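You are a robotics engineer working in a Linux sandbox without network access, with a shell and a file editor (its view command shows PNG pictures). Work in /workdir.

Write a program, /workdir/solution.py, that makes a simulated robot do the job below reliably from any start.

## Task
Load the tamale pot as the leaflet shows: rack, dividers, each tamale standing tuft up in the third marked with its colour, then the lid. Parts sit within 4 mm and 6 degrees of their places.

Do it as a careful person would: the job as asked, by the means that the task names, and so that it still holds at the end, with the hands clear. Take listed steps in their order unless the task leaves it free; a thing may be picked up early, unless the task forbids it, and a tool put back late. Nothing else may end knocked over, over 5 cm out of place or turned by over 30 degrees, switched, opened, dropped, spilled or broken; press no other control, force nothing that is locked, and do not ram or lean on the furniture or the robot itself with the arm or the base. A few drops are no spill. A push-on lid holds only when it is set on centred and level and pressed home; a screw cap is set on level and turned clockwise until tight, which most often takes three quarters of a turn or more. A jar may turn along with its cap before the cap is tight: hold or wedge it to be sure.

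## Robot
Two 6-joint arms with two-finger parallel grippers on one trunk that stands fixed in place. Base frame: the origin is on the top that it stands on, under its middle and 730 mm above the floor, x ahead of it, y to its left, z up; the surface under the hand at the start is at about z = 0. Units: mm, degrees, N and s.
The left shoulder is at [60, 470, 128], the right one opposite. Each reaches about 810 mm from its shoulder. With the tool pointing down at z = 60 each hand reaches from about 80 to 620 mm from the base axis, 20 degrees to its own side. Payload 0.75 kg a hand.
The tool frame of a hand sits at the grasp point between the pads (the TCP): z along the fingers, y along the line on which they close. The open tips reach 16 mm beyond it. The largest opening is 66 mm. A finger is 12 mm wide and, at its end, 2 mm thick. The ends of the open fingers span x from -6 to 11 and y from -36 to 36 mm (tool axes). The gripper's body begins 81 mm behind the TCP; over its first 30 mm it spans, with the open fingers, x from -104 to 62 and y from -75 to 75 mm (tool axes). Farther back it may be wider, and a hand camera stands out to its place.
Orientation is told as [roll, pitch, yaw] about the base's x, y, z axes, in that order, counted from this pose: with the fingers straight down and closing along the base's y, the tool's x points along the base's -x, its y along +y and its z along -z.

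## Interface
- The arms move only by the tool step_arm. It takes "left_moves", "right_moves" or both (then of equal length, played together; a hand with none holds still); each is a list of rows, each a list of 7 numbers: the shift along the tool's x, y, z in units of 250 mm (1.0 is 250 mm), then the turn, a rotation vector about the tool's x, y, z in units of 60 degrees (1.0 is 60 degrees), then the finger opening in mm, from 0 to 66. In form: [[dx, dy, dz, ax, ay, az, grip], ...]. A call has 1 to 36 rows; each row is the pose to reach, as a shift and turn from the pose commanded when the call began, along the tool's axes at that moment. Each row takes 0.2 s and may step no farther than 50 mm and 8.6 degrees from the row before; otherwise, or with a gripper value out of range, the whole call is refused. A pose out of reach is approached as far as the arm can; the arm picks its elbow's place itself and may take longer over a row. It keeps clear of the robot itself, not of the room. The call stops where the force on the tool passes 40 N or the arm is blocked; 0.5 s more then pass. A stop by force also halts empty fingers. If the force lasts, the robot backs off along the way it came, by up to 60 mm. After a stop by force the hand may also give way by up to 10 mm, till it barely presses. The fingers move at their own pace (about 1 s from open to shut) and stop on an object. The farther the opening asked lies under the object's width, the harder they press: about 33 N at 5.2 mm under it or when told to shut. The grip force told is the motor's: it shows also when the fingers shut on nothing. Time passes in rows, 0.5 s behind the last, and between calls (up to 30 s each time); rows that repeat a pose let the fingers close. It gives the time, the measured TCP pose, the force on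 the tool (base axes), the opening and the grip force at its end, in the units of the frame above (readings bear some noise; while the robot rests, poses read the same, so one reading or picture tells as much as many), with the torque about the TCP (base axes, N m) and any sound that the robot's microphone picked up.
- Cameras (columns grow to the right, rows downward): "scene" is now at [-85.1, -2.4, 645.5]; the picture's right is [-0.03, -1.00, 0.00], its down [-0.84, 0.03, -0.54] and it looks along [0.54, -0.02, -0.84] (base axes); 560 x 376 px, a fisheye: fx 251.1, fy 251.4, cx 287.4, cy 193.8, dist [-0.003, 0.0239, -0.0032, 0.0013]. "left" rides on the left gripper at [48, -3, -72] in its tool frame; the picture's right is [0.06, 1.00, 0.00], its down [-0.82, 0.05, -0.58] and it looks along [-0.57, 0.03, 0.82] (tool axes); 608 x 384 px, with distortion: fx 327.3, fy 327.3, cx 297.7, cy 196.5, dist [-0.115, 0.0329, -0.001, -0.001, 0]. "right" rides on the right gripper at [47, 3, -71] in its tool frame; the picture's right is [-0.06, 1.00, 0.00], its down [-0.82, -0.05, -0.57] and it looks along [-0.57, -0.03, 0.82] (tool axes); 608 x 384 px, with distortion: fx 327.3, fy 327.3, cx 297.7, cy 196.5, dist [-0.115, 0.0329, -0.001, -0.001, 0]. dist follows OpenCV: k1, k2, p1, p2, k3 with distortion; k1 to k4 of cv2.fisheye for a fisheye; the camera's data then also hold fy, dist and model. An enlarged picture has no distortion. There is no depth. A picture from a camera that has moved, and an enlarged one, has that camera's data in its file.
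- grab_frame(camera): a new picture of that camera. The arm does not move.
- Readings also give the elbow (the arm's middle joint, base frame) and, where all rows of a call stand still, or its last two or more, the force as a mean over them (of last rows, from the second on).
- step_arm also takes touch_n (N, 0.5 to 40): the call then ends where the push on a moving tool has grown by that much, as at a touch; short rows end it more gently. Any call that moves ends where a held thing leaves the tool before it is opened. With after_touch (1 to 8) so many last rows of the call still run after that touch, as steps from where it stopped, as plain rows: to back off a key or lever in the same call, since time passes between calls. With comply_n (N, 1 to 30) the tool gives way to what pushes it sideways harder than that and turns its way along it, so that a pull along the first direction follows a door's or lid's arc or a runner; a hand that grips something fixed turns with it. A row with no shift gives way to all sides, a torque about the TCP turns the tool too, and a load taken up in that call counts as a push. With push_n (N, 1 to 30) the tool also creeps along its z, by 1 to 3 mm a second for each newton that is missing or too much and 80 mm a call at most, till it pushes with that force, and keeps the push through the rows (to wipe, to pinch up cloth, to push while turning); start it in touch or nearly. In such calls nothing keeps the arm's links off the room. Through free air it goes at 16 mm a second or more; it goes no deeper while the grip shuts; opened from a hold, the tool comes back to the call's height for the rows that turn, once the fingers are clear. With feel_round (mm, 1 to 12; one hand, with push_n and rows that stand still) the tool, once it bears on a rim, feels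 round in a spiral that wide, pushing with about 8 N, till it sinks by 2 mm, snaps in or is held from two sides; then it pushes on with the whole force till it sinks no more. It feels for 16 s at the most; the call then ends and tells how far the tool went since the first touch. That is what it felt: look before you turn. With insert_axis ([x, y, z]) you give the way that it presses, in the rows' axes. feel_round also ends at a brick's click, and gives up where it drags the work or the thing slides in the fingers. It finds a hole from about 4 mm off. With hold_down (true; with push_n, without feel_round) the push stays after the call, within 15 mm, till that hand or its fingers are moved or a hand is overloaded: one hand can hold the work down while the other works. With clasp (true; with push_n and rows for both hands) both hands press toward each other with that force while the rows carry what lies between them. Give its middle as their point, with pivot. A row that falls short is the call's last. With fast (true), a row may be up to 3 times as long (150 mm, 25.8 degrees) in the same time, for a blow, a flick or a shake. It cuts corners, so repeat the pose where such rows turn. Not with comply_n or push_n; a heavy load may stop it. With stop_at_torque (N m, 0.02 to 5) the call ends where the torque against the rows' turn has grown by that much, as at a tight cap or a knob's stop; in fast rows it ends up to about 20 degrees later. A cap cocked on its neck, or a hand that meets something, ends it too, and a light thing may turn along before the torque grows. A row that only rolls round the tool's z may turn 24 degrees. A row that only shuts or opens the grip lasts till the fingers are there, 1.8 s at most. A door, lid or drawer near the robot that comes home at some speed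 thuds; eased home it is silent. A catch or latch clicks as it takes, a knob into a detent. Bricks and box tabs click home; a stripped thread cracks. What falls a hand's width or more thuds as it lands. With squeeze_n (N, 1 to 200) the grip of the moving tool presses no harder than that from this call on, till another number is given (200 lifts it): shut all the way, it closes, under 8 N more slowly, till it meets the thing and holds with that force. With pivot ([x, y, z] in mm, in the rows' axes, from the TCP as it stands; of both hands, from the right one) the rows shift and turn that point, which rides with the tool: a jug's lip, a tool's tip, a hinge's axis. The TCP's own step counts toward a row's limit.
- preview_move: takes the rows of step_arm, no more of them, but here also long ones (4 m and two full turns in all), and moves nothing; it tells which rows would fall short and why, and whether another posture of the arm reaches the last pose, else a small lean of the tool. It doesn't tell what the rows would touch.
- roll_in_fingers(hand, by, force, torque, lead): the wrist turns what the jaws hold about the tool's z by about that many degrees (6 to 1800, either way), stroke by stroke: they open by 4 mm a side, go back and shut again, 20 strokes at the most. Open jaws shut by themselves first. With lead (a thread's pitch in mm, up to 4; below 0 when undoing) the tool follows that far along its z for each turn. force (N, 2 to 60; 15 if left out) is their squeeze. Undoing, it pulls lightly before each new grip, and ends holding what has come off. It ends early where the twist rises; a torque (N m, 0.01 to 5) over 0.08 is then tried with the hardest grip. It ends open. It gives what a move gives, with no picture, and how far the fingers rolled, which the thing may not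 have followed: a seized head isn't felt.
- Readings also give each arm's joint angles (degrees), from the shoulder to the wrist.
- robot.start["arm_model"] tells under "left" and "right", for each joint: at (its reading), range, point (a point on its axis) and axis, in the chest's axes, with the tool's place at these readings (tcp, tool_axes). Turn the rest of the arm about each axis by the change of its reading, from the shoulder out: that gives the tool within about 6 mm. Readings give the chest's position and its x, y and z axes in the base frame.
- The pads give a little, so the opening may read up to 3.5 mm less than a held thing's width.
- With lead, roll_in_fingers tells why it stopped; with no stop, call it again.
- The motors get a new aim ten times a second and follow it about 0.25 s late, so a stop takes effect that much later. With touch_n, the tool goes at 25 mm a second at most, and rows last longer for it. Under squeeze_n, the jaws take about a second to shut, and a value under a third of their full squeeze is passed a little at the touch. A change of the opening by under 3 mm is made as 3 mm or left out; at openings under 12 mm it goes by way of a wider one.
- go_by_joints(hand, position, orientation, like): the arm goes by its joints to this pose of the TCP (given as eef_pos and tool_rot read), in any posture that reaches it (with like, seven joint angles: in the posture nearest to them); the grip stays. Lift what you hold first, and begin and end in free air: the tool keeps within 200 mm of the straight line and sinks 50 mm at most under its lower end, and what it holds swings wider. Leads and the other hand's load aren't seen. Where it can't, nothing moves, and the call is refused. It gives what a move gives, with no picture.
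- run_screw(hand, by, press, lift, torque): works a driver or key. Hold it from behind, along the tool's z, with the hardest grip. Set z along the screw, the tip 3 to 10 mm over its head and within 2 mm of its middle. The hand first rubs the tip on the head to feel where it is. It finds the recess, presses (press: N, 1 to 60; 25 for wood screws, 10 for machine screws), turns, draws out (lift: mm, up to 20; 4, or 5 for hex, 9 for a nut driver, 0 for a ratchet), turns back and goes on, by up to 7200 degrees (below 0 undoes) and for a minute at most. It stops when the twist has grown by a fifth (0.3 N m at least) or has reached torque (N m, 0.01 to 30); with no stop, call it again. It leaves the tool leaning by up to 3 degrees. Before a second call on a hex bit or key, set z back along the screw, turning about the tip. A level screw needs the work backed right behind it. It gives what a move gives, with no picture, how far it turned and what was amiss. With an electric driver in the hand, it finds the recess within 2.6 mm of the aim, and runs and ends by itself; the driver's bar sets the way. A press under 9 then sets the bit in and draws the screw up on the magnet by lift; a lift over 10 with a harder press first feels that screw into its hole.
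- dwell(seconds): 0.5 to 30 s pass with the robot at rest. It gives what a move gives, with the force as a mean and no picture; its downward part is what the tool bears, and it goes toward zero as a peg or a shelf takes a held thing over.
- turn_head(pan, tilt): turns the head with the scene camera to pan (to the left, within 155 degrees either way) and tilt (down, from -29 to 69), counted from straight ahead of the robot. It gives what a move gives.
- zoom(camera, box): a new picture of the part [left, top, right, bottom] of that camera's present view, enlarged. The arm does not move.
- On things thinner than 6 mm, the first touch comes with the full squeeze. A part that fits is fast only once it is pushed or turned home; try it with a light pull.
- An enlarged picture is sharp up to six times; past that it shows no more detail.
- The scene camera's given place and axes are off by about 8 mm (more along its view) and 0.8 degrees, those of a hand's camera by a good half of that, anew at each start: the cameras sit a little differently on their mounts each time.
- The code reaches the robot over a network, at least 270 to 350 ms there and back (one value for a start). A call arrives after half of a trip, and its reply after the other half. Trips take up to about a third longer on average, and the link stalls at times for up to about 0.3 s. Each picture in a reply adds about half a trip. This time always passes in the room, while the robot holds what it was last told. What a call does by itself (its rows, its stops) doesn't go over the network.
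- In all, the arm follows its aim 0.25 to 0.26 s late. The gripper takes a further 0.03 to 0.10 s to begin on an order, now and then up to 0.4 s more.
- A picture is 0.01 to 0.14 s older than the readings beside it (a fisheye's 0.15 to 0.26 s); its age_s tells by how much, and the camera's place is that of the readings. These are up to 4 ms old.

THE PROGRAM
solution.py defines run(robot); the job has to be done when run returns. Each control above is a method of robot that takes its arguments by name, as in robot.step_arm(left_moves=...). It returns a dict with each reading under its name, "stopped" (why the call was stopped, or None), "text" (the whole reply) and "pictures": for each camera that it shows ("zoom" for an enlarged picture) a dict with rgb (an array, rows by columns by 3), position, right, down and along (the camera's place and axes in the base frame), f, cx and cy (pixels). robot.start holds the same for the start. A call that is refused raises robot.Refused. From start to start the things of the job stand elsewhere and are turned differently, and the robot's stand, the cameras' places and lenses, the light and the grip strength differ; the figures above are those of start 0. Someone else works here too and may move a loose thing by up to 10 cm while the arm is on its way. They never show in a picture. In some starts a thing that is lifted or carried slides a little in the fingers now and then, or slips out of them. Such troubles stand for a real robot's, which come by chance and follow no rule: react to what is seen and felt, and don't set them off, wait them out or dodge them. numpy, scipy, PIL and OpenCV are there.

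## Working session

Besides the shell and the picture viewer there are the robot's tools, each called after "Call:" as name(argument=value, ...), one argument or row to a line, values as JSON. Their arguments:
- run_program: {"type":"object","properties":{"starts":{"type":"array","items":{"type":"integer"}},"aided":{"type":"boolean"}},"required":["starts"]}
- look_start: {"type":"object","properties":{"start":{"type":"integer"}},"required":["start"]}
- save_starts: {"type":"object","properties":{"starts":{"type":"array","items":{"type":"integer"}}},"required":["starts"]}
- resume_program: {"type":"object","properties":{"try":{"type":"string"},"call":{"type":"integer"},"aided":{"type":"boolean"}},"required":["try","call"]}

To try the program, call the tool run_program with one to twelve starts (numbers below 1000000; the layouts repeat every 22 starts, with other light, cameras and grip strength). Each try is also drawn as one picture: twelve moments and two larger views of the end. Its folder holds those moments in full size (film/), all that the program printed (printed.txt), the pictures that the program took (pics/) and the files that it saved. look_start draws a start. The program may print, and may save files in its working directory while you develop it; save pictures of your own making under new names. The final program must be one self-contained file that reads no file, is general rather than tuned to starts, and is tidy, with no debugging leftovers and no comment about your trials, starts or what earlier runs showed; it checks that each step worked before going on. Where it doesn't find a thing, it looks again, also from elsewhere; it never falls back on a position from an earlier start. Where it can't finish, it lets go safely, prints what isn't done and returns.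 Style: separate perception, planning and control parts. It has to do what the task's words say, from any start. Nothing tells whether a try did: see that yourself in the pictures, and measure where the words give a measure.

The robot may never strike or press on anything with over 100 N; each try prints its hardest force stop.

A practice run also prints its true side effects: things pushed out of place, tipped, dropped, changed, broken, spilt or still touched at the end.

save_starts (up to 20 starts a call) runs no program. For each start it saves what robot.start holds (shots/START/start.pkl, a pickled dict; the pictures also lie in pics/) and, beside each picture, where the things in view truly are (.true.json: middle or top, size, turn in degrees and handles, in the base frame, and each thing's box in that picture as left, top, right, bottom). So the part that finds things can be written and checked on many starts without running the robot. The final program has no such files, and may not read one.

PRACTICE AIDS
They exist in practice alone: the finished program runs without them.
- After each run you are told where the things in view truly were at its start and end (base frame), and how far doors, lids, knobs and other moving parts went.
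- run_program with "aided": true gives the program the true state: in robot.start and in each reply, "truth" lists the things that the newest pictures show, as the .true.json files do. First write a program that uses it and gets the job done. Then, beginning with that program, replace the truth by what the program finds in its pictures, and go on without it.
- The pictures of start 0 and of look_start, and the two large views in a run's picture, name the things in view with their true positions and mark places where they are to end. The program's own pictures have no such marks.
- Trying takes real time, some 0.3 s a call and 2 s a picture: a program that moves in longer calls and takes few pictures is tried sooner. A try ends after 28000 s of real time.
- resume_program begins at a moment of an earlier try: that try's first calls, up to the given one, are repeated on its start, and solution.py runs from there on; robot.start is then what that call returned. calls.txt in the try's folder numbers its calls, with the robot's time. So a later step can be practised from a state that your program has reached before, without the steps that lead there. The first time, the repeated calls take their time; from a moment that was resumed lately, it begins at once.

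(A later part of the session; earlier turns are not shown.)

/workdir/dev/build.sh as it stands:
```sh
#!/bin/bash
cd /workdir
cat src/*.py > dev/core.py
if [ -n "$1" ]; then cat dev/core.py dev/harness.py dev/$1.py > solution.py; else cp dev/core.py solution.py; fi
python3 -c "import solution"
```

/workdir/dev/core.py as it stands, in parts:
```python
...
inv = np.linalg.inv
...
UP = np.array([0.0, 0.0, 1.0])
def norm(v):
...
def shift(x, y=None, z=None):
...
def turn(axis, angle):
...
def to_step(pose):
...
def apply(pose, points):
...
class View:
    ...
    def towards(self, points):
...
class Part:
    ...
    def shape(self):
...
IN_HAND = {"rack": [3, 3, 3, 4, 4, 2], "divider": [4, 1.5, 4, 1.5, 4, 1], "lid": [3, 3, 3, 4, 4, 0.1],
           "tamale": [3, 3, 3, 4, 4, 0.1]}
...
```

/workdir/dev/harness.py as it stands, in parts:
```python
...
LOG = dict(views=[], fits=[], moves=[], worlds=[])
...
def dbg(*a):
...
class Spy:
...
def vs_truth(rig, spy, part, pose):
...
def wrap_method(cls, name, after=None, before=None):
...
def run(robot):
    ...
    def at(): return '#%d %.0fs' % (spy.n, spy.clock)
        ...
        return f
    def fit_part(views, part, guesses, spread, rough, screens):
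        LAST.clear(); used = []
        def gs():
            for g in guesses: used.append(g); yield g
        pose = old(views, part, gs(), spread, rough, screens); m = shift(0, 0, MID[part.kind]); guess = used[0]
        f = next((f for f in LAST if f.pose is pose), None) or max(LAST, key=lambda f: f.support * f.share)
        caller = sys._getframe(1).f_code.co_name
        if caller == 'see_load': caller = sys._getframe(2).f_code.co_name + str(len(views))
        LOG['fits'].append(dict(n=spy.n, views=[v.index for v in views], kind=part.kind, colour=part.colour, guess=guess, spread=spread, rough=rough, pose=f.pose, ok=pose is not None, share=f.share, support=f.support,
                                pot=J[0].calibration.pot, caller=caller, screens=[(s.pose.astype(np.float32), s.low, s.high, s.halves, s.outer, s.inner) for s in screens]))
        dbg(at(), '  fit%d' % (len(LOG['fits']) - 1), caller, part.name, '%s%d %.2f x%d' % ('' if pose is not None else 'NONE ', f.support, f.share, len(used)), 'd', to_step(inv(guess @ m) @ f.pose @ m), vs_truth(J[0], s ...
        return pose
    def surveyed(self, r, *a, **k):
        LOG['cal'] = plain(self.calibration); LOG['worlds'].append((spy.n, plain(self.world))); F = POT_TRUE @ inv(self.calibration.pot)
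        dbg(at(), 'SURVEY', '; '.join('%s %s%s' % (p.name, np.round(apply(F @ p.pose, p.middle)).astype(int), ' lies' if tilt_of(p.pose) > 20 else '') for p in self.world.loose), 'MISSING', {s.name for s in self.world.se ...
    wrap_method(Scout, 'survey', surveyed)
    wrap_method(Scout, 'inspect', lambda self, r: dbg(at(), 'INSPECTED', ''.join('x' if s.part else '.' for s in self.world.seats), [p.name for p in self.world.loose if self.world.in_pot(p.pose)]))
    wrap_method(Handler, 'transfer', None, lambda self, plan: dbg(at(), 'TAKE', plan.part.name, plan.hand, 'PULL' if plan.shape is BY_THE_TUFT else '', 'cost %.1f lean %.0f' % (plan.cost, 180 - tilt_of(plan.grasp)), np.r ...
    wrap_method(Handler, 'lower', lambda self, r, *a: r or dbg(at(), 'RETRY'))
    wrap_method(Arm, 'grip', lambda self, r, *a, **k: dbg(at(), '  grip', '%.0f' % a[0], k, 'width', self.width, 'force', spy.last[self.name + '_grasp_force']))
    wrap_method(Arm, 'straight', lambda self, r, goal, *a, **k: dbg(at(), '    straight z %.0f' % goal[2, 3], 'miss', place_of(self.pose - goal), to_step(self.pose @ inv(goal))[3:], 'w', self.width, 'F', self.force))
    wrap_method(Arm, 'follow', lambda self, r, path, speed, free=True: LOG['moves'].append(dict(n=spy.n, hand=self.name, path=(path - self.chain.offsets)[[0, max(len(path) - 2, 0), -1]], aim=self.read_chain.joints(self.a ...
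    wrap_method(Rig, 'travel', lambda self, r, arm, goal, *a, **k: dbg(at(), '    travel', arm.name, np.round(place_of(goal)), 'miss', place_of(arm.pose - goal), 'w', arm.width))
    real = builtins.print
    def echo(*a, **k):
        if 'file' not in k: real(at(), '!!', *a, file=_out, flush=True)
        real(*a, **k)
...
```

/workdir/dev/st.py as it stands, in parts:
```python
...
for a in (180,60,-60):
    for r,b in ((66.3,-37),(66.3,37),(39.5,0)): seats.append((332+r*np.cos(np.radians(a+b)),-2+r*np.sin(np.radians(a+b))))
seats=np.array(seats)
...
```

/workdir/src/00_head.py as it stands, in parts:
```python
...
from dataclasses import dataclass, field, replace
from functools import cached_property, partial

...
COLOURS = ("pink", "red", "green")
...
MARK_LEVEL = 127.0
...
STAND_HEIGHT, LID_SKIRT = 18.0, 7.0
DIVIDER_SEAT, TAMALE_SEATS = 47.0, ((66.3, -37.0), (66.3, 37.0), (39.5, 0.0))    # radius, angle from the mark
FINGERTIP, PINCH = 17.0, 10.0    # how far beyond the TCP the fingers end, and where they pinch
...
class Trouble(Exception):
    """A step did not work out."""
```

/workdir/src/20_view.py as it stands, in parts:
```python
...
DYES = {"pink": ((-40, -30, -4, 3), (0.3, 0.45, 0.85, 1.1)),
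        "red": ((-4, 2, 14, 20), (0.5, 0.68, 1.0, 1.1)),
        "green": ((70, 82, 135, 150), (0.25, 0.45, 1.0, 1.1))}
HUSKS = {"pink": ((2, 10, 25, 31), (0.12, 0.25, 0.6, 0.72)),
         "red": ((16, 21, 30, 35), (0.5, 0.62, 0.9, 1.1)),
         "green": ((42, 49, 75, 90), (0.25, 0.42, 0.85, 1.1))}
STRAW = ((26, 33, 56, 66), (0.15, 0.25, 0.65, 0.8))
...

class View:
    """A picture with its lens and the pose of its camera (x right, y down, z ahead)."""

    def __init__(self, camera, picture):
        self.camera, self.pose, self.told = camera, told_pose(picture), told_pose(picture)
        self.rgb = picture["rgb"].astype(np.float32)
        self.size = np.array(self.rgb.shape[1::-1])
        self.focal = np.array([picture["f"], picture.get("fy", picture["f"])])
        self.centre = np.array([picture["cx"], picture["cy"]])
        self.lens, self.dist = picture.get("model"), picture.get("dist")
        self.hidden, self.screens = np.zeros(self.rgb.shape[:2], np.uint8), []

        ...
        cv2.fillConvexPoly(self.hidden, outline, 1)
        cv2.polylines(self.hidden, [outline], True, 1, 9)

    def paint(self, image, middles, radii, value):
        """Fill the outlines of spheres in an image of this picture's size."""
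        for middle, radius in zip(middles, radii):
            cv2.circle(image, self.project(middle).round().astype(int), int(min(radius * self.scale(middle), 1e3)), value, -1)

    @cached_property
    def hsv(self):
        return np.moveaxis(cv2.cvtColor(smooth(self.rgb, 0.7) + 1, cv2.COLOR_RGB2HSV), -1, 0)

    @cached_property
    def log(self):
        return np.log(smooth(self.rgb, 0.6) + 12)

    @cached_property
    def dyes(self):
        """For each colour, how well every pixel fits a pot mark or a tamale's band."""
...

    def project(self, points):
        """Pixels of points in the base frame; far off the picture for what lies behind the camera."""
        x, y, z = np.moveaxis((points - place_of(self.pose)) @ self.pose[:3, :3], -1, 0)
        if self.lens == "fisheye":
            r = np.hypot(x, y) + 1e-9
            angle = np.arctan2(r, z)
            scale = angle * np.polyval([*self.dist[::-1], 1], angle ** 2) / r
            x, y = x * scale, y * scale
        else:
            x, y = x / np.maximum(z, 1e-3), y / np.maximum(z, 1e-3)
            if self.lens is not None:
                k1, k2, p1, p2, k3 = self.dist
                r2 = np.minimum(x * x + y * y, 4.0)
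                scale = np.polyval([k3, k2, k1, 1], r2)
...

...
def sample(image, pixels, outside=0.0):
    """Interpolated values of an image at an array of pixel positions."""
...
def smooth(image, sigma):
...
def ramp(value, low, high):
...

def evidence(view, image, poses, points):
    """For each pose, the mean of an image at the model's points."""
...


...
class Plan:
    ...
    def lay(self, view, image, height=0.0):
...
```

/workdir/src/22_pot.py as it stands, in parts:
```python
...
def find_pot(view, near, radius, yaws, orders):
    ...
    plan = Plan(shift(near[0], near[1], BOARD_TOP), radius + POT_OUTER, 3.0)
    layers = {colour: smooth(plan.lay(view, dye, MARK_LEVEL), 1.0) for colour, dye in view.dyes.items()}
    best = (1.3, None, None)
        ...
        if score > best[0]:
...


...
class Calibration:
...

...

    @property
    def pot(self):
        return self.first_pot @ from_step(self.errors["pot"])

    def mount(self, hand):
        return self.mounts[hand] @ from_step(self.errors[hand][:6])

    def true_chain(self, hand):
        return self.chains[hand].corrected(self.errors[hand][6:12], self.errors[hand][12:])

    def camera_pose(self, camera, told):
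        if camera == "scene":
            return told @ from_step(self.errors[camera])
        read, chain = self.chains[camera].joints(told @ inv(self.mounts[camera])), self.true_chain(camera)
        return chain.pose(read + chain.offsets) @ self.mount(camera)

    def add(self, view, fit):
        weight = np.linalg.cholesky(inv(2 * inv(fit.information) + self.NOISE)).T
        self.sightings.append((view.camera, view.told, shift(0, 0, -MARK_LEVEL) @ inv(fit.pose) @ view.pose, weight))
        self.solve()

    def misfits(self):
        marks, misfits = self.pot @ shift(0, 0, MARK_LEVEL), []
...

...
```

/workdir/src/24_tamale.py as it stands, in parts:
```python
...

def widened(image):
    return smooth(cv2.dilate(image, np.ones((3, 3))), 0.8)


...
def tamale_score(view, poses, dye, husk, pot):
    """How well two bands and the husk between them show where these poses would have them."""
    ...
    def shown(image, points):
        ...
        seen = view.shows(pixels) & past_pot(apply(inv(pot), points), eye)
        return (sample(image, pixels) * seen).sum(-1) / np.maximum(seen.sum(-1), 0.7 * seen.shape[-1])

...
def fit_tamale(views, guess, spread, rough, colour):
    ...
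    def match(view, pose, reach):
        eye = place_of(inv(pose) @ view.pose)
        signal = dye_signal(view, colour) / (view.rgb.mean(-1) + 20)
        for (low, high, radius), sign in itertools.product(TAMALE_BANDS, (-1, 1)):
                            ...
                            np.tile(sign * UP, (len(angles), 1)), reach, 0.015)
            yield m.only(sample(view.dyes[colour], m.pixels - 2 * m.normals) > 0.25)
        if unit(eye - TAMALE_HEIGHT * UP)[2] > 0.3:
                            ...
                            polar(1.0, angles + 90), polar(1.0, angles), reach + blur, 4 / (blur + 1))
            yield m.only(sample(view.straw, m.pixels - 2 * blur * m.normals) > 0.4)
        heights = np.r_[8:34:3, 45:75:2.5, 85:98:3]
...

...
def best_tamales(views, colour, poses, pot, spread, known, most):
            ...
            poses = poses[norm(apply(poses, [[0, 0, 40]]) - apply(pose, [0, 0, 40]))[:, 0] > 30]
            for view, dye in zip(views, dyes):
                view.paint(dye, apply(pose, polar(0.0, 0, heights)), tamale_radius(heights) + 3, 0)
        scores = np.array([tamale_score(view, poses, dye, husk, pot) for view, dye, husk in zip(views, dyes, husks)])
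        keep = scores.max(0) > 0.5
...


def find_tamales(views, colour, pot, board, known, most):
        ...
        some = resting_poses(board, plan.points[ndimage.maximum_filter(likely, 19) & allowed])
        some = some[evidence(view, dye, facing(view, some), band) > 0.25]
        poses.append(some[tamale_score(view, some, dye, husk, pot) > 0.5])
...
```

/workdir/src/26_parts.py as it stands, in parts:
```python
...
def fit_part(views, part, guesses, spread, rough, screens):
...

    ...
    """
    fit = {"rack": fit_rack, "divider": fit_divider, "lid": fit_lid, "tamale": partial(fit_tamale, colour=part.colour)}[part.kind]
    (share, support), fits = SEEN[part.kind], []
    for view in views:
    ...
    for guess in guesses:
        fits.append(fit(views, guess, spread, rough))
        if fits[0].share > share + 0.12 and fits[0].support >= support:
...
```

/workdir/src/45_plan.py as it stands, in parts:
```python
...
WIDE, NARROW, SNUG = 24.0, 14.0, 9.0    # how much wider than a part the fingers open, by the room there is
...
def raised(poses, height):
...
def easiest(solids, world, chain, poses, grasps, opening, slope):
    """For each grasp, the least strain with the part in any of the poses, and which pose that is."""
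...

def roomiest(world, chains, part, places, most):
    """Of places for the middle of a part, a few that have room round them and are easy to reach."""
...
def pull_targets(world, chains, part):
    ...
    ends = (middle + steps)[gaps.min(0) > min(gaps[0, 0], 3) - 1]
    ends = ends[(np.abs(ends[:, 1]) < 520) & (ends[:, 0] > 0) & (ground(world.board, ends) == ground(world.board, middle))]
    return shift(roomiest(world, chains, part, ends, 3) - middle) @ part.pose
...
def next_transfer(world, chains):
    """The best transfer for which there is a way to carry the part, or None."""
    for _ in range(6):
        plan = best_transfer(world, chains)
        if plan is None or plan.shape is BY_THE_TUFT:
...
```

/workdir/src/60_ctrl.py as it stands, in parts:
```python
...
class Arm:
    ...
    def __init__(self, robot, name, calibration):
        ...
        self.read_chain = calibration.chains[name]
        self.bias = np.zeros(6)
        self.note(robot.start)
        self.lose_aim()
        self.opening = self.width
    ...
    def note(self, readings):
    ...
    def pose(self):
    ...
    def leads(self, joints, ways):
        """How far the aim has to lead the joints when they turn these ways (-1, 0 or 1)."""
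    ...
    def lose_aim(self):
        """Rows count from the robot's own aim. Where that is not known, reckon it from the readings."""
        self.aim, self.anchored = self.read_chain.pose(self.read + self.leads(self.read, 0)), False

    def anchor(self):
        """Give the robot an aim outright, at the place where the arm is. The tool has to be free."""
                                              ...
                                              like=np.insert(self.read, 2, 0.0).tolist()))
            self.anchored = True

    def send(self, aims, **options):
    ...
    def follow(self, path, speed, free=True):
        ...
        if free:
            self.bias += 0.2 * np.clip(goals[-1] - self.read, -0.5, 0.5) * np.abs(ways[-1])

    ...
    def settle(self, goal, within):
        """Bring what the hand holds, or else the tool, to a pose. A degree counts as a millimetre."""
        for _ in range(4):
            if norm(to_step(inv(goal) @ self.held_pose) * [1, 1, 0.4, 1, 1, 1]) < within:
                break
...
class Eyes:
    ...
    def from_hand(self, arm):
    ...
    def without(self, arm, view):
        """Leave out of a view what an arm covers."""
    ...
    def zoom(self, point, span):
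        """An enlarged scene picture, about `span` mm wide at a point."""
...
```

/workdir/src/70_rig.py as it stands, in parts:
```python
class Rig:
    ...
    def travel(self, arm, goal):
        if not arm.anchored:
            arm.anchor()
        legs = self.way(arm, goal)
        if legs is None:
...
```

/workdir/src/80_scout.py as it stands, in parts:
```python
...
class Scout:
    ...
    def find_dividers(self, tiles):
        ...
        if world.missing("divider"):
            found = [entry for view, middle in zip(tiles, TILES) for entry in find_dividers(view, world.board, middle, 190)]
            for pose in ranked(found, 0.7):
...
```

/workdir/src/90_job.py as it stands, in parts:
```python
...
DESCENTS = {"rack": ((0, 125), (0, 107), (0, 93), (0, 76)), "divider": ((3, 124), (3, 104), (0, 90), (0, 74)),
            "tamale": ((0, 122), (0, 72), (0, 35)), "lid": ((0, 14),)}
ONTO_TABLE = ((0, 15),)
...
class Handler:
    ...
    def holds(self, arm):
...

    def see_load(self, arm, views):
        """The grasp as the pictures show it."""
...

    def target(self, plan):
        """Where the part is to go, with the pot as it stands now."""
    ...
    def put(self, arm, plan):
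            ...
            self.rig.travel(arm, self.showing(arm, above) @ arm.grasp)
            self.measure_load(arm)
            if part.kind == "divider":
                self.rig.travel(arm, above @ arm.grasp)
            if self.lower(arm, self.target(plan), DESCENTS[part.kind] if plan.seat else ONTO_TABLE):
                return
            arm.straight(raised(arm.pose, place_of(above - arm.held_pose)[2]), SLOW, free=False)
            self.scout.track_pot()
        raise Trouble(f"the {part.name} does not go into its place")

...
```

```bash
cd /workdir && python3 - <<'EOF'
import re
def sub(path, old, new):
    s=open(path).read(); assert s.count(old)==1,(path,old,s.count(old)); open(path,'w').write(s.replace(old,new))
sub('src/00_head.py','((66.3, -37.0), (66.3, 37.0), (39.5, 0.0))','((65.8, -36.4), (65.8, 36.4), (40.4, 0.0))')
sub('src/26_parts.py','''def fit_part(views, part, guesses, spread, rough, screens):''','''def fitter(part):
    return {"rack": fit_rack, "divider": fit_divider, "lid": fit_lid,
            "tamale": partial(fit_tamale, colour=part.colour)}[part.kind]


def fit_part(views, part, guesses, spread, rough, screens):''')
sub('src/26_parts.py','''    fit = {"rack": fit_rack, "divider": fit_divider, "lid": fit_lid, "tamale": partial(fit_tamale, colour=part.colour)}[part.kind]
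''','')
sub('src/26_parts.py','fits.append(fit(views, guess, spread, rough))','fits.append(fitter(part)(views, guess, spread, rough))')
sub('src/45_plan.py','(np.abs(ends[:, 1]) < 520)','(np.abs(ends[:, 1]) < 490)')
sub('src/45_plan.py','''def roomiest(''','''def retarget(world, chain, plan, grasp):
    """The easiest of the alike target poses with a grasp that has changed on the way, or None."""
    targets = plan.target @ plan.shape.alike
    costs, which = easiest(world.solids(), world, chain, targets, grasp[None], plan.shape.width + SNUG, 0.12)
    return targets[which[0]] if np.isfinite(costs[0]) else None


def roomiest(''')
sub('src/60_ctrl.py','''        self.bias = np.zeros(6)
        self.note(robot.start)''','''        self.note(robot.start)''')
sub('src/60_ctrl.py','''        self.aim, self.anchored = self.read_chain.pose(self.read + self.leads(self.read, 0)), False
''','''        self.bias = np.zeros(6)
        self.aim = self.read_chain.pose(self.read + self.leads(self.read, 0))
''')
sub('src/60_ctrl.py','''            self.anchored = True
''','')
sub('src/60_ctrl.py','self.bias += 0.2 * np.clip','self.bias += 0.3 * np.clip')
sub('src/70_rig.py','''        if not arm.anchored:
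            arm.anchor()
''','''        arm.anchor()
''')
s=open('src/90_job.py').read()
a=s.index('    def see_load('); b=s.index('    def target(')
s=s[:a]+'''    def check_hold(self, arm):
        if not self.holds(arm):
            raise Trouble(f"the {arm.part.name} has slipped out of the fingers")

    def measure_load(self, arm):
        """Measure how the part sits in the fingers, and note how the hand's camera alone sees it."""
        self.check_hold(arm)
        part, solids = arm.part, self.world.solids()
        views = [self.eyes.from_hand(arm), self.eyes.without(arm, self.eyes.zoom(apply(arm.held_pose, 20 * UP), 270))]
        slides = shift(0, 0, PINCH) @ turn("y", [0, -12, 12, -24, 24]) @ shift(0, 0, -PINCH)
        guesses = [raised(arm.pose @ slide @ inv(arm.grasp), -drop) for drop in (0, 9) for slide in slides]
        for some in (views, views[:1]):
            seen = fit_part(some, part, guesses, IN_HAND[part.kind], 7, solids)
            if seen is not None:
                arm.grasp = inv(seen) @ arm.pose
                self.seen_grasp = inv(fitter(part)(views[:1], seen, IN_HAND[part.kind], 7).pose) @ arm.pose
                return
        raise Trouble(f"the {part.name} does not sit in the fingers as it should")

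    def has_slid(self, arm):
        """Whether the hand's camera sees the part elsewhere in the fingers than when it was measured."""
        self.check_hold(arm)
        part, view, before = arm.part, self.eyes.from_hand(arm), arm.pose @ inv(self.seen_grasp)
        view.screens = self.world.solids()
        fit, middle = fitter(part)([view], before, IN_HAND[part.kind], 7), apply(before, part.middle)
        across = np.cross(apply(fit.pose, part.middle) - middle, view.towards(middle))
        return norm(across) > 3.5 or fit.share < 0.3 and part.kind != "divider"

'''+s[b:]
open('src/90_job.py','w').write(s)
sub('src/90_job.py','''        for _ in range(4):
            above''','''        for _ in range(6):
            above''')
sub('src/90_job.py','''            self.measure_load(arm)
            if part.kind == "divider":''','''            self.measure_load(arm)
            if norm(to_step(inv(plan.grasp) @ arm.grasp) * [0.4, 0.4, 0.4, 1, 1, 1]) > 9:
                target = retarget(world, arm.chain, plan, arm.grasp)
                if target is None:
                    raise Trouble(f"the {part.name} has slid too far in the fingers")
                plan.target, plan.grasp = target, arm.grasp
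                continue
            if part.kind == "divider":''')
sub('src/90_job.py','"tamale": ((0, 122), (0, 72), (0, 35))','"tamale": ((0, 122), (0, 66), (0, 14))')
sub('dev/harness.py','''        if caller == 'see_load': caller = sys._getframe(2).f_code.co_name + str(len(views))
''','''        if caller == 'measure_load': caller += str(len(views))
''')
sub('dev/harness.py','''    wrap_method(Handler, 'lower',''','''    wrap_method(Handler, 'has_slid', lambda self, r, arm: dbg(at(), '  slid?', r, 'v%d %d %.2f' % (len(LOG['views']) - 1, LAST[-1].support, LAST[-1].share), vs_truth(J[0], spy, arm.part, arm.held_pose)))
    wrap_method(Handler, 'lower',''')
sub('dev/st.py','((66.3,-37),(66.3,37),(39.5,0))','((65.8,-36.4),(65.8,36.4),(40.4,0))')
EOF
cd dev && ./build.sh none && export OMP_NUM_THREADS=1 && (python3 p1.py q 0 1 2 3 4 5 6 7 8 9 10 > /tmp/a.txt & python3 p1.py q 11 12 13 14 15 16 17 18 19 20 21 > /tmp/b.txt; wait; cat /tmp/a.txt /tmp/b.txt | cut -c1-170)
```

```text
0 green tamale right PULL cost 11.5 lean  50 roll 20 op 35 [ 126. -336.   20.] 2.7 -> [  80. -297.   20.] 11.4 55/7  0.8 0.1
0 done 17 moves 10s worst 11.5 failed 0
1 pink tamale  right lay cost 7.2 lean  90 roll 0 op 63 [ 549. -340.   19.] 9.0 -> [ 290. -310.   28.] 9.5 41 52 0.6 0.1
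1 green tamale right PULL cost 7.5 lean  50 roll 10 op 45 [ 202. -423.   19.] 5.7 -> [ 302. -423.   19.] 10.4 60  0.4 0.1
1 done 19 moves 13s worst 8.6 failed 0
2 done 14 moves 8s worst 8.6 failed 0
3 done 15 moves 10s worst 9.2 failed 0
4 done 15 moves 10s worst 8.6 failed 0
5 done 15 moves 9s worst 8.6 failed 0
6 done 15 moves 8s worst 8.6 failed 0
7 done 16 moves 12s worst 8.9 failed 0
8 done 16 moves 14s worst 8.6 failed 0
9 done 15 moves 9s worst 8.6 failed 0
10 done 15 moves 13s worst 8.6 failed 0
11 done 15 moves 9s worst 9.0 failed 0
12 green tamale right lay cost 9.6 lean 125 roll 10 op 63 [ 122. -309.   20.] 3.2 -> [ 253. -255.   28.] 8.4 39 17 0.9 0.1
12 done 16 moves 10s worst 9.6 failed 0
13 red tamale   right lay cost 7.2 lean  90 roll 0 op 63 [ 543. -352.   19.] 9.0 -> [ 290. -310.   28.] 9.5 41 50 0.6 0.1
13 done 17 moves 10s worst 8.5 failed 0
14 done 15 moves 8s worst 8.5 failed 0
15 pink tamale  right PULL cost 8.4 lean  50 roll 10 op 45 [ 207. -428.   19.] 3.3 -> [ 301. -394.   19.] 10.4 60  0.4 0.1
15 done 19 moves 12s worst 8.6 failed 0
16 done 15 moves 11s worst 8.6 failed 0
17 red tamale   right PULL cost 7.0 lean  50 roll 0 op 45 [ 214. -416.   19.] 5.0 -> [ 274. -416.   19.] 10.4 61  0.4 0.1
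17 done 17 moves 12s worst 8.6 failed 0
18 done 14 moves 11s worst 8.6 failed 0
19 done 15 moves 10s worst 8.5 failed 0
20 done 15 moves 15s worst 8.6 failed 0
21 done 16 moves 13s worst 8.9 failed 0
```

Call:
run_program(
  starts=[6,7,8,9,10,11,12,13,14,15,16,17],
  aided=true,
)

```text
start 6: the simulator could not run this start; take another

start 7: the simulator could not run this start; take another

start 8: the simulator could not run this start; take another

start 9: the simulator could not run this start; take another

start 10: the simulator could not run this start; take another

start 11: the simulator could not run this start; take another

start 12: the simulator could not run this start; take another

start 13: the simulator could not run this start; take another

start 14: the simulator could not run this start; take another

start 15: the simulator could not run this start; take another

start 16: the program ran to its end; ended at 960 s after 538 calls; force stops 0; side effects: none; picture: runs/018_start16/film.png
truly, at the start (base frame, mm): steaming rack middle [162.0, 276.0, 60.0], turned -127.0 degrees; divider middle [447.0, -170.0, 58.0], turned 0.0 degrees; divider middle [447.0, -240.0, 58.0], turned 0.0 degrees; divider middle [447.0, -310.0, 58.0], turned 0.0 degrees; green tamale middle [78.0, -118.0, 19.0], turned -83.0 degrees; green tamale middle [66.0, -258.0, 50.0], turned 102.0 degrees; green tamale middle [66.0, -82.0, 50.0], turned 159.0 degrees; red tamale middle [276.0, -324.0, 59.0], turned -27.0 degrees; red tamale middle [477.0, 112.0, 59.0], turned -55.0 degrees; red tamale middle [355.0, -412.0, 50.0], turned -128.0 degrees; pink tamale middle [191.0, -344.0, 59.0], turned 49.0 degrees; pink tamale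 middle [308.0, -182.0, 59.0], turned 13.0 degrees; pink tamale middle [342.0, -242.0, 59.0], turned -74.0 degrees; tamale pot lid middle [490.0, 351.0, 31.0], turned -161.0 degrees; milk fudge middle [230.0, 701.0, 9.0], turned 176.0 degrees; tamale pot middle [332.0, -2.0, 80.0], turned -90.0 degrees
truly, at the end (base frame, mm): tamale pot lid middle [333.0, -2.0, 166.0], turned 150.0 degrees; milk fudge middle [230.0, 701.0, 9.0], turned 176.0 degrees; coconut bar middle [90.0, 691.0, 9.0], turned -175.0 degrees; pink gift box right inner wall middle [120.0, 768.0, 1.0], turned to 0.0 degrees (shut 90.0, open 0.0); pink gift box right lid wing middle [280.0, 839.0, 1.0], turned to 0.0 degrees (shut 90.0, open 0.0); pink gift box right back ear middle [198.0, 829.0, 1.0], turned to 0.0 degrees (shut 90.0, open 0.0)
truly, parts that move: pink gift box right inner wall turns from 90 (shut) to 0 (open) degrees: 0 at the start, 0 to 0 on the way, 0 at the end; pink gift box right lid wing turns from 90 (shut) to 0 (open) degrees: 0 at the start, 0 to 0 on the way, 0 at the end; pink gift box right back ear turns from 90 (shut) to 0 (open) degrees: 0 at the start, 0 to 0 on the way, 0 at the end
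Done: the pot is loaded and the lid is on.

start 17: the program did not end by itself; ended at 124 s after 76 calls; force stops 0; side effects: none; picture: runs/018_start17/film.png
truly, at the start (base frame, mm): steaming rack middle [162.0, 248.0, 58.0], turned 99.0 degrees; divider middle [447.0, -170.0, 58.0], turned 0.0 degrees; divider middle [447.0, -240.0, 58.0], turned 0.0 degrees; divider middle [447.0, -310.0, 58.0], turned 0.0 degrees; green tamale middle [218.0, -203.0, 59.0], turned 30.0 degrees; green tamale middle [167.0, -102.0, 59.0], turned 115.0 degrees; green tamale middle [60.0, -205.0, 50.0], turned 73.0 degrees; red tamale middle [215.0, -466.0, 19.0], turned 1.0 degrees; red tamale middle [332.0, -374.0, 59.0], turned -32.0 degrees; pink tamale middle [296.0, -167.0, 59.0], turned -179.0 degrees; pink tamale middle [178.0, 78.0, 59.0], turned 37.0 degrees; pink tamale middle [423.0, -477.0, 20.0], turned -179.0 degrees; tamale pot lid middle [410.0, 350.0, 31.0], turned -23.0 degrees; milk fudge middle [230.0, 701.0, 9.0], turned 176.0 degrees; coconut bar middle [90.0, 691.0, 9.0], turned -175.0 degrees
truly, at the end (base frame, mm): steaming rack middle [162.0, 248.0, 58.0], turned 99.0 degrees; divider middle [447.0, -170.0, 58.0], turned 0.0 degrees; divider middle [447.0, -240.0, 58.0], turned 0.0 degrees; divider middle [447.0, -310.0, 58.0], turned 0.0 degrees; green tamale middle [218.0, -203.0, 59.0], turned 30.0 degrees; green tamale middle [167.0, -102.0, 59.0], turned 115.0 degrees; green tamale middle [60.0, -205.0, 50.0], turned 73.0 degrees; red tamale middle [215.0, -466.0, 19.0], turned 1.0 degrees; red tamale middle [475.0, -8.0, 59.0], turned 32.0 degrees; red tamale middle [332.0, -374.0, 59.0], turned -32.0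 degrees; pink tamale middle [296.0, -167.0, 59.0], turned -179.0 degrees; pink tamale middle [178.0, 78.0, 59.0], turned 37.0 degrees; pink tamale middle [423.0, -477.0, 20.0], turned -179.0 degrees; tamale pot lid middle [410.0, 350.0, 31.0], turned -23.0 degrees; milk fudge middle [230.0, 701.0, 9.0], turned 176.0 degrees; coconut bar middle [90.0, 691.0, 9.0], turned -175.0 degrees
truly, parts that move: pink gift box right inner wall turns from 90 (shut) to 0 (open) degrees: 0 at the start, 0 to 0 on the way, 0 at the end
```

```bash
cd /workdir && ls -d runs/018* && ls -la runs/018_start17 runs/018_start16 | head -40; free -m; df -h /workdir /tmp | head; tail -5 runs/018_start17/debug.txt; cat runs/018_start17/printed.txt | tail; ps aux --sort=-rss | head -8; dmesg 2>/dev/null | tail -5
```

```text
runs/018_start10
runs/018_start11
runs/018_start12
runs/018_start13
runs/018_start14
runs/018_start15
runs/018_start16
runs/018_start17
runs/018_start6
runs/018_start7
runs/018_start8
runs/018_start9
runs/018_start16:
total 18720
drwxr-xr-x  4 agent agent     4096 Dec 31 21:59 .
drwxr-xr-x 53 agent agent     4096 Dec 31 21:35 ..
-rw-r--r--  1 agent agent    11431 Jan  1  1970 calls.txt
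-rw-r--r--  1 agent agent    42207 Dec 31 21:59 debug.txt
drwxr-xr-x  2 agent agent     4096 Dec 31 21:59 film
-rw-r--r--  1 agent agent  1449539 Jan  1  1970 film.png
-rw-r--r--  1 agent agent 17511904 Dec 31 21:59 log.pkl
drwxr-xr-x  2 agent agent    20480 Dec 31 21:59 pics
-rw-r--r--  1 agent agent       43 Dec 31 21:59 printed.txt
-rw-r--r--  1 agent agent   103833 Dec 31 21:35 solution.py

runs/018_start17:
total 1644
drwxr-xr-x  4 agent agent    4096 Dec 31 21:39 .
drwxr-xr-x 53 agent agent    4096 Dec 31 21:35 ..
-rw-r--r--  1 agent agent    1492 Jan  1  1970 calls.txt
-rw-r--r--  1 agent agent    2105 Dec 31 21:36 debug.txt
drwxr-xr-x  2 agent agent    4096 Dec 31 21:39 film
-rw-r--r--  1 agent agent 1551580 Jan  1  1970 film.png
drwxr-xr-x  2 agent agent    4096 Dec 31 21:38 pics
-rw-r--r--  1 agent agent       0 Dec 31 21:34 printed.txt
-rw-r--r--  1 agent agent  103833 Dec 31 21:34 solution.py
               total        used        free      shared  buff/cache   available
Mem:            3984         282        3791          13          68        3701
Swap:              0           0           0
Filesystem      Size  Used Avail Use% Mounted on
/dev/vda        252G  3.6G   78G   5% /
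/dev/vda        252G  3.6G   78G   5% /
#72 108s   fit0 confirm rack 99 0.97 x1 d [-0.7  1.6 -1.7 -3.9 -2.1 -2.7] true [162. 248.  58.] err [-1.  -0.8  0.2] tilt 4.4/4 dyaw 0.4
#73 108s   fit1 confirm lid 89 0.90 x1 d [ 6.7  3.7  0.9  0.4 -0.4  0. ] true [410. 350.  31.] err [-1.6 -1.   0.4] tilt 0.5/0
#74 108s   fit2 confirm divider 51 0.98 x1 d [ 4.  -3.4  0.  -1.9  0.2 -0.3] true [ 447. -310.   58.] err [-1.1  0.1 -0. ] tilt 1.9/2 dyaw -0.2
#75 108s   fit3 confirm divider 50 1.00 x1 d [ 5.8 -3.4  0.  -1.9  0.2 -0.2] true [ 447. -240.   58.] err [-1.4 -0.2 -0. ] tilt 1.9/2 dyaw -0.1
#76 108s   fit4 confirm divider 46 0.92 x1 d [10.1 -3.7  0.1 -1.9  0.1 -0. ] true [ 447. -170.   58.] err [-1.2 -0.2  0. ] tilt 1.9/2 dyaw 0.0
USER       PID %CPU %MEM    VSZ   RSS TTY      STAT START   TIME COMMAND
root         1  0.6  0.3  66436 13888 ?        S<Ll 18:24   1:20 /process_api --firecracker-init --addr 0.0.0.0:2024 --max-ws-buffer-size 32768 --block-local-connections --log-vsock-port 5002 --control-vsock-port 5001 --listen-vsock-port 2024 --tcp-readiness-only --auth-required
agent    16856  0.0  0.1   7112  4224 ?        R    22:07   0:00 ps aux --sort=-rss
agent      450  0.0  0.0   6260  3532 ?        Ss   18:24   0:00 bash /dev/fd/3
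agent    16843  0.0  0.0   6260  3528 ?        S    22:07   0:00 bash /dev/fd/3
agent    16857  0.0  0.0   7696  3296 ?        S    22:07   0:00 head -8
agent    16844  0.0  0.0   6000  3168 ?        S    22:07   0:00 bash /dev/fd/3
```

```bash
cd /workdir && for s in 6 7 8 9 10 11 12 13 14 15; do echo "== $s"; ls -la --time-style=full-iso runs/018_start$s | tail -n +4 | cut -c24-; tail -1 runs/018_start$s/debug.txt | cut -c1-150; done 2>&1 | head -90; sed -n 1,200p runs/018_start16/debug.txt | grep -E "SURVEY|!!|RETRY|TAKE" | cut -c1-200
```

```text
== 6
nt   4096 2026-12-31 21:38:58.603939066 +0000 .link
nt   2100 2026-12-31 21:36:56.351933909 +0000 debug.txt
nt   4096 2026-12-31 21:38:58.583939065 +0000 pics
nt      0 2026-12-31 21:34:56.607928859 +0000 printed.txt
nt 103833 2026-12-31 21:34:56.296697061 +0000 solution.py
#76 109s   fit4 confirm divider 47 0.90 x1 d [ 3.5 -2.4  0.  -2.   0.1  0. ] true [ 447. -170.   58.] err [-1.2  0.  -0. ] tilt 2.0/2 dyaw -0.0
== 7
nt   4096 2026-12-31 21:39:10.287939559 +0000 .link
nt   1680 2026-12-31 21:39:10.899939584 +0000 debug.txt
nt   4096 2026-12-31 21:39:10.259939557 +0000 pics
nt      0 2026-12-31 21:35:09.891929419 +0000 printed.txt
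nt 103833 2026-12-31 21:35:09.597241715 +0000 solution.py
#73 109s   fit1 confirm lid 74 0.95 x1 d [ 8.5  4.4  1.1  0.3 -0.3 -0. ] true [492. 359.  31.] err [-1.9 -0.8  0.6] tilt 0.4/0
== 8
nt   4096 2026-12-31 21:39:06.479939398 +0000 .link
nt   1404 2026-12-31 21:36:49.739933631 +0000 debug.txt
nt   4096 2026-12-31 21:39:06.479939398 +0000 pics
nt      0 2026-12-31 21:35:25.355930071 +0000 printed.txt
nt 103833 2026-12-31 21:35:25.043693253 +0000 solution.py
#59 112s     travel right [ 300. -560.  340.] miss [-1.   0.3 -2.6] w 66.0
== 9
nt   4096 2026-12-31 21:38:58.643939068 +0000 .link
nt   1407 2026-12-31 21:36:30.751932830 +0000 debug.txt
nt   4096 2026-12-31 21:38:58.639939067 +0000 pics
nt      0 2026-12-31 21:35:09.955929422 +0000 printed.txt
nt 103833 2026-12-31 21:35:09.674001729 +0000 solution.py
#59 110s     travel right [ 300. -560.  340.] miss [-0.8  1.   0.3] w 65.9
== 10
nt   4096 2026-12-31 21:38:58.595939066 +0000 .link
nt   2109 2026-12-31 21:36:51.139933690 +0000 debug.txt
nt   4096 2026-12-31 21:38:58.591939065 +0000 pics
nt      0 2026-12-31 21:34:56.429235896 +0000 printed.txt
nt 103833 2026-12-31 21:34:56.131596603 +0000 solution.py
#76 109s   fit4 confirm divider 48 0.96 x1 d [ 9.2 -3.8  0.1 -2.1  0.1  0. ] true [ 447. -170.   58.] err [-1.1 -0.4  0. ] tilt 2.1/2 dyaw -0.0
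== 11
nt   4096 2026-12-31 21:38:59.771939115 +0000 .link
nt   1413 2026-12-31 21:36:45.707933461 +0000 debug.txt
nt   4096 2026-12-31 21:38:59.735939114 +0000 pics
nt      0 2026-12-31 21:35:25.289302528 +0000 printed.txt
nt 103833 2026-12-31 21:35:24.977400905 +0000 solution.py
#59 108s     travel right [ 300. -560.  340.] miss [-0.5  0.4  0.9] w 66.0
== 12
nt   4096 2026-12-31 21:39:11.151939595 +0000 .link
nt   1677 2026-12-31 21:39:11.791939622 +0000 debug.txt
nt   4096 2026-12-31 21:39:11.151939595 +0000 pics
nt      0 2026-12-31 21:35:10.083929427 +0000 printed.txt
nt 103833 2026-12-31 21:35:09.785860649 +0000 solution.py
#73 110s   fit1 confirm lid 46 0.87 x1 d [ 7.5  3.   1.3 -0.7  1.4 -0. ] true [420. 290.  31.] err [-2.5 -1.8  0.8] tilt 1.6/0
== 13
nt   4096 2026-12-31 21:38:58.623939067 +0000 .link
nt   1410 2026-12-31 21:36:40.539933243 +0000 debug.txt
nt   4096 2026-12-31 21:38:58.599939066 +0000 pics
nt      0 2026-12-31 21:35:22.635536720 +0000 printed.txt
nt 103833 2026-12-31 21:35:22.346569204 +0000 solution.py
#59 110s     travel right [ 300. -560.  340.] miss [-0.7  1.   0.1] w 65.9
== 14
nt   4096 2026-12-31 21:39:12.379939647 +0000 .link
nt   2106 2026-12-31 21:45:39.303955967 +0000 debug.txt
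nt   4096 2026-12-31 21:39:12.363939646 +0000 pics
nt      0 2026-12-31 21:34:56.511414115 +0000 printed.txt
nt 103833 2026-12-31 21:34:56.221944248 +0000 solution.py
#76 112s   fit4 confirm divider 46 0.90 x1 d [-0.8 -2.3  0.  -2.1  0.   0.2] true [ 447. -310.   58.] err [-1.4  0.2 -0. ] tilt 2.1/2 dyaw 0.1
== 15
nt   4096 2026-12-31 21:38:58.587894441 +0000 .link
nt   1413 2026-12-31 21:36:45.627933457 +0000 debug.txt
nt   4096 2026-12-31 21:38:58.583939065 +0000 pics
nt      0 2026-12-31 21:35:25.195930065 +0000 printed.txt
nt 103833 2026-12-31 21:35:24.836597795 +0000 solution.py
#59 108s     travel right [ 300. -560.  340.] miss [-0.1 -0.3  0.7] w 66.0
#76 109s SURVEY rack [161 276  61]; lid [487 349  32]; divider [ 446 -310   58]; divider [ 445 -240   58]; divider [ 446 -171   58]; pink tamale [ 341 -242   59]; pink tamale [ 191 -344   59]; pink ta
#76 109s TAKE rack left  cost 3.5 lean 15 [159. 275.   8.] -> [329.   0.  12.]
#108 211s TAKE divider right  cost 4.2 lean 35 [ 444. -309.    9.] -> [376.   1.  38.]
#143 269s TAKE divider right  cost 4.3 lean 35 [ 444. -239.    9.] -> [305.  41.  38.]
#174 319s TAKE divider right  cost 3.3 lean 5 [ 443. -169.    9.] -> [305. -41.  38.]
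#203 365s TAKE pink tamale right  cost 5.8 lean 30 [ 339. -240.    9.] -> [275.  39.  38.]
#231 412s TAKE red tamale left  cost 5.8 lean 35 [472. 115.   9.] -> [389.  27.  38.]
#261 466s TAKE green tamale right  cost 5.8 lean 30 [  64. -258.    0.] -> [389. -26.  38.]
```

```bash
cd /workdir && cat > dev/ed.py <<'EOF'
def sub(path, old, new, n=1):
    path='/workdir/'+path
    s=open(path).read(); assert s.count(old)==n,(path,old,s.count(old)); open(path,'w').write(s.replace(old,new))
def between(path, first, last, new):
    path='/workdir/'+path
    s=open(path).read(); a=s.index(first); b=s.index(last,a) if last else len(s); open(path,'w').write(s[:a]+new+s[b:])
EOF
cd dev && python3 - <<'EOF'
from ed import *
sub('src/00_head.py','from functools import cached_property, partial','from functools import cached_property, lru_cache, partial')
sub('src/20_view.py','''class View:
''','''recent = lru_cache(maxsize=4)    # images derived from a picture are large, so only the latest are kept


class View:
''')
sub('src/20_view.py','''self.rgb = picture["rgb"].astype(np.float32)''','''self.rgb = picture["rgb"]''')
between('src/20_view.py','''    @cached_property
    def hsv''','''    def project(''','''    @property
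    @recent
    def hsv(self):
        return cv2.split(cv2.cvtColor(smooth(np.float32(self.rgb), 0.7) + 1, cv2.COLOR_RGB2HSV))

    @property
    @recent
    def log(self):
        return np.log(smooth(np.float32(self.rgb), 0.6) + 12)

    @lru_cache(maxsize=8)
    def tinted(self, hues, saturations):
        """How well every pixel fits a range of hues and one of saturations, both with soft ends."""
        hue, saturation, value = self.hsv
        hue = hue - np.float32(360) * (hue > hues[0] + 360)
        return within(hue, *hues) * within(saturation, *saturations) * ramp(value, 10, 22)

    def dye(self, colour):
        """How well every pixel fits a pot mark or a tamale's band."""
        return self.tinted(*DYES[colour])

''')
sub('src/20_view.py','''def evidence(''','''def within(value, begins, full_from, full_to, ends):
    return ramp(value, begins, full_from) * ramp(value, ends, full_to)


def evidence(''')
sub('src/22_pot.py','''{colour: smooth(plan.lay(view, dye, MARK_LEVEL), 1.0) for colour, dye in view.dyes.items()}''','''{colour: smooth(plan.lay(view, view.dye(colour), MARK_LEVEL), 1.0) for colour in COLOURS}''')
sub('src/22_pot.py','view.dyes[colour]','view.dye(colour)')
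sub('src/24_tamale.py','view.dyes[colour]','view.dye(colour)',3)
sub('src/24_tamale.py','view.straw','view.tinted(*STRAW)')
sub('src/24_tamale.py','(view.rgb.mean(-1) + 20)','(view.rgb @ np.float32([1, 1, 1]) / 3 + 20)')
sub('src/24_tamale.py','''    dyes = [widened(view.dye(colour)) for view in views]
    husks = [view.tinted(*HUSKS[colour]) for view in views]
''','''    tints = [tamale_tints(view, colour) for view in views]
''')
sub('src/24_tamale.py','''            for view, dye in zip(views, dyes):''','''            for view, (dye, _) in zip(views, tints):''')
sub('src/24_tamale.py','''tamale_score(view, poses, dye, husk, pot) for view, dye, husk in zip(views, dyes, husks)]''','''tamale_score(view, poses, *tint, pot) for view, tint in zip(views, tints)]''')
sub('src/24_tamale.py','''def widened(image):
    return smooth(cv2.dilate(image, np.ones((3, 3))), 0.8)
''','''def tamale_tints(view, colour):
    """How well every pixel fits the bands and the husk of a tamale, from 0 to 255."""
    dye = smooth(cv2.dilate(view.dye(colour), np.ones((3, 3))), 0.8)
    return np.uint8(255 * dye), np.uint8(255 * view.tinted(*HUSKS[colour]))
''')
sub('src/24_tamale.py','(sample(image, pixels) * seen)','(sample(image, pixels) / 255 * seen)')
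sub('src/24_tamale.py','''        dye, husk = widened(view.dye(colour)), view.tinted(*HUSKS[colour])
        likely = plan.lay(view, dye * (cv2.dilate(husk, np.ones((13, 13))) > 0.5)) > 0.5''','''        dye, husk = tamale_tints(view, colour)
        likely = plan.lay(view, dye * (cv2.dilate(husk, np.ones((13, 13))) > 127)) > 127''')
sub('src/24_tamale.py','band) > 0.25]','band) > 63]')
sub('src/80_scout.py','middle, 190)]','middle, 145)]')
EOF
./build.sh none; export OMP_NUM_THREADS=1; sed -i 's/m, 190)/m, 145)/' t37.py; python3 t37.py 018_start16
```

```text
import         peak 97 MB  now 97 MB  0.3s
log            peak 120 MB  now 120 MB  0.4s
[(np.int64(560), np.int64(560)), (np.int64(560), np.int64(560)), (np.int64(560), np.int64(560))] 16
views          peak 153 MB  now 153 MB  0.4s
rack           peak 211 MB  now 179 MB  5.3s
lid            peak 211 MB  now 203 MB  5.8s
div            peak 251 MB  now 218 MB  6.4s
pink3          peak 265 MB  now 239 MB  8.0s
red3           peak 290 MB  now 263 MB  10.0s
green3         peak 290 MB  now 231 MB  10.9s
pink3          peak 307 MB  now 247 MB  15.8s
red3           peak 307 MB  now 284 MB  20.1s
green3         peak 307 MB  now 242 MB  22.9s
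```

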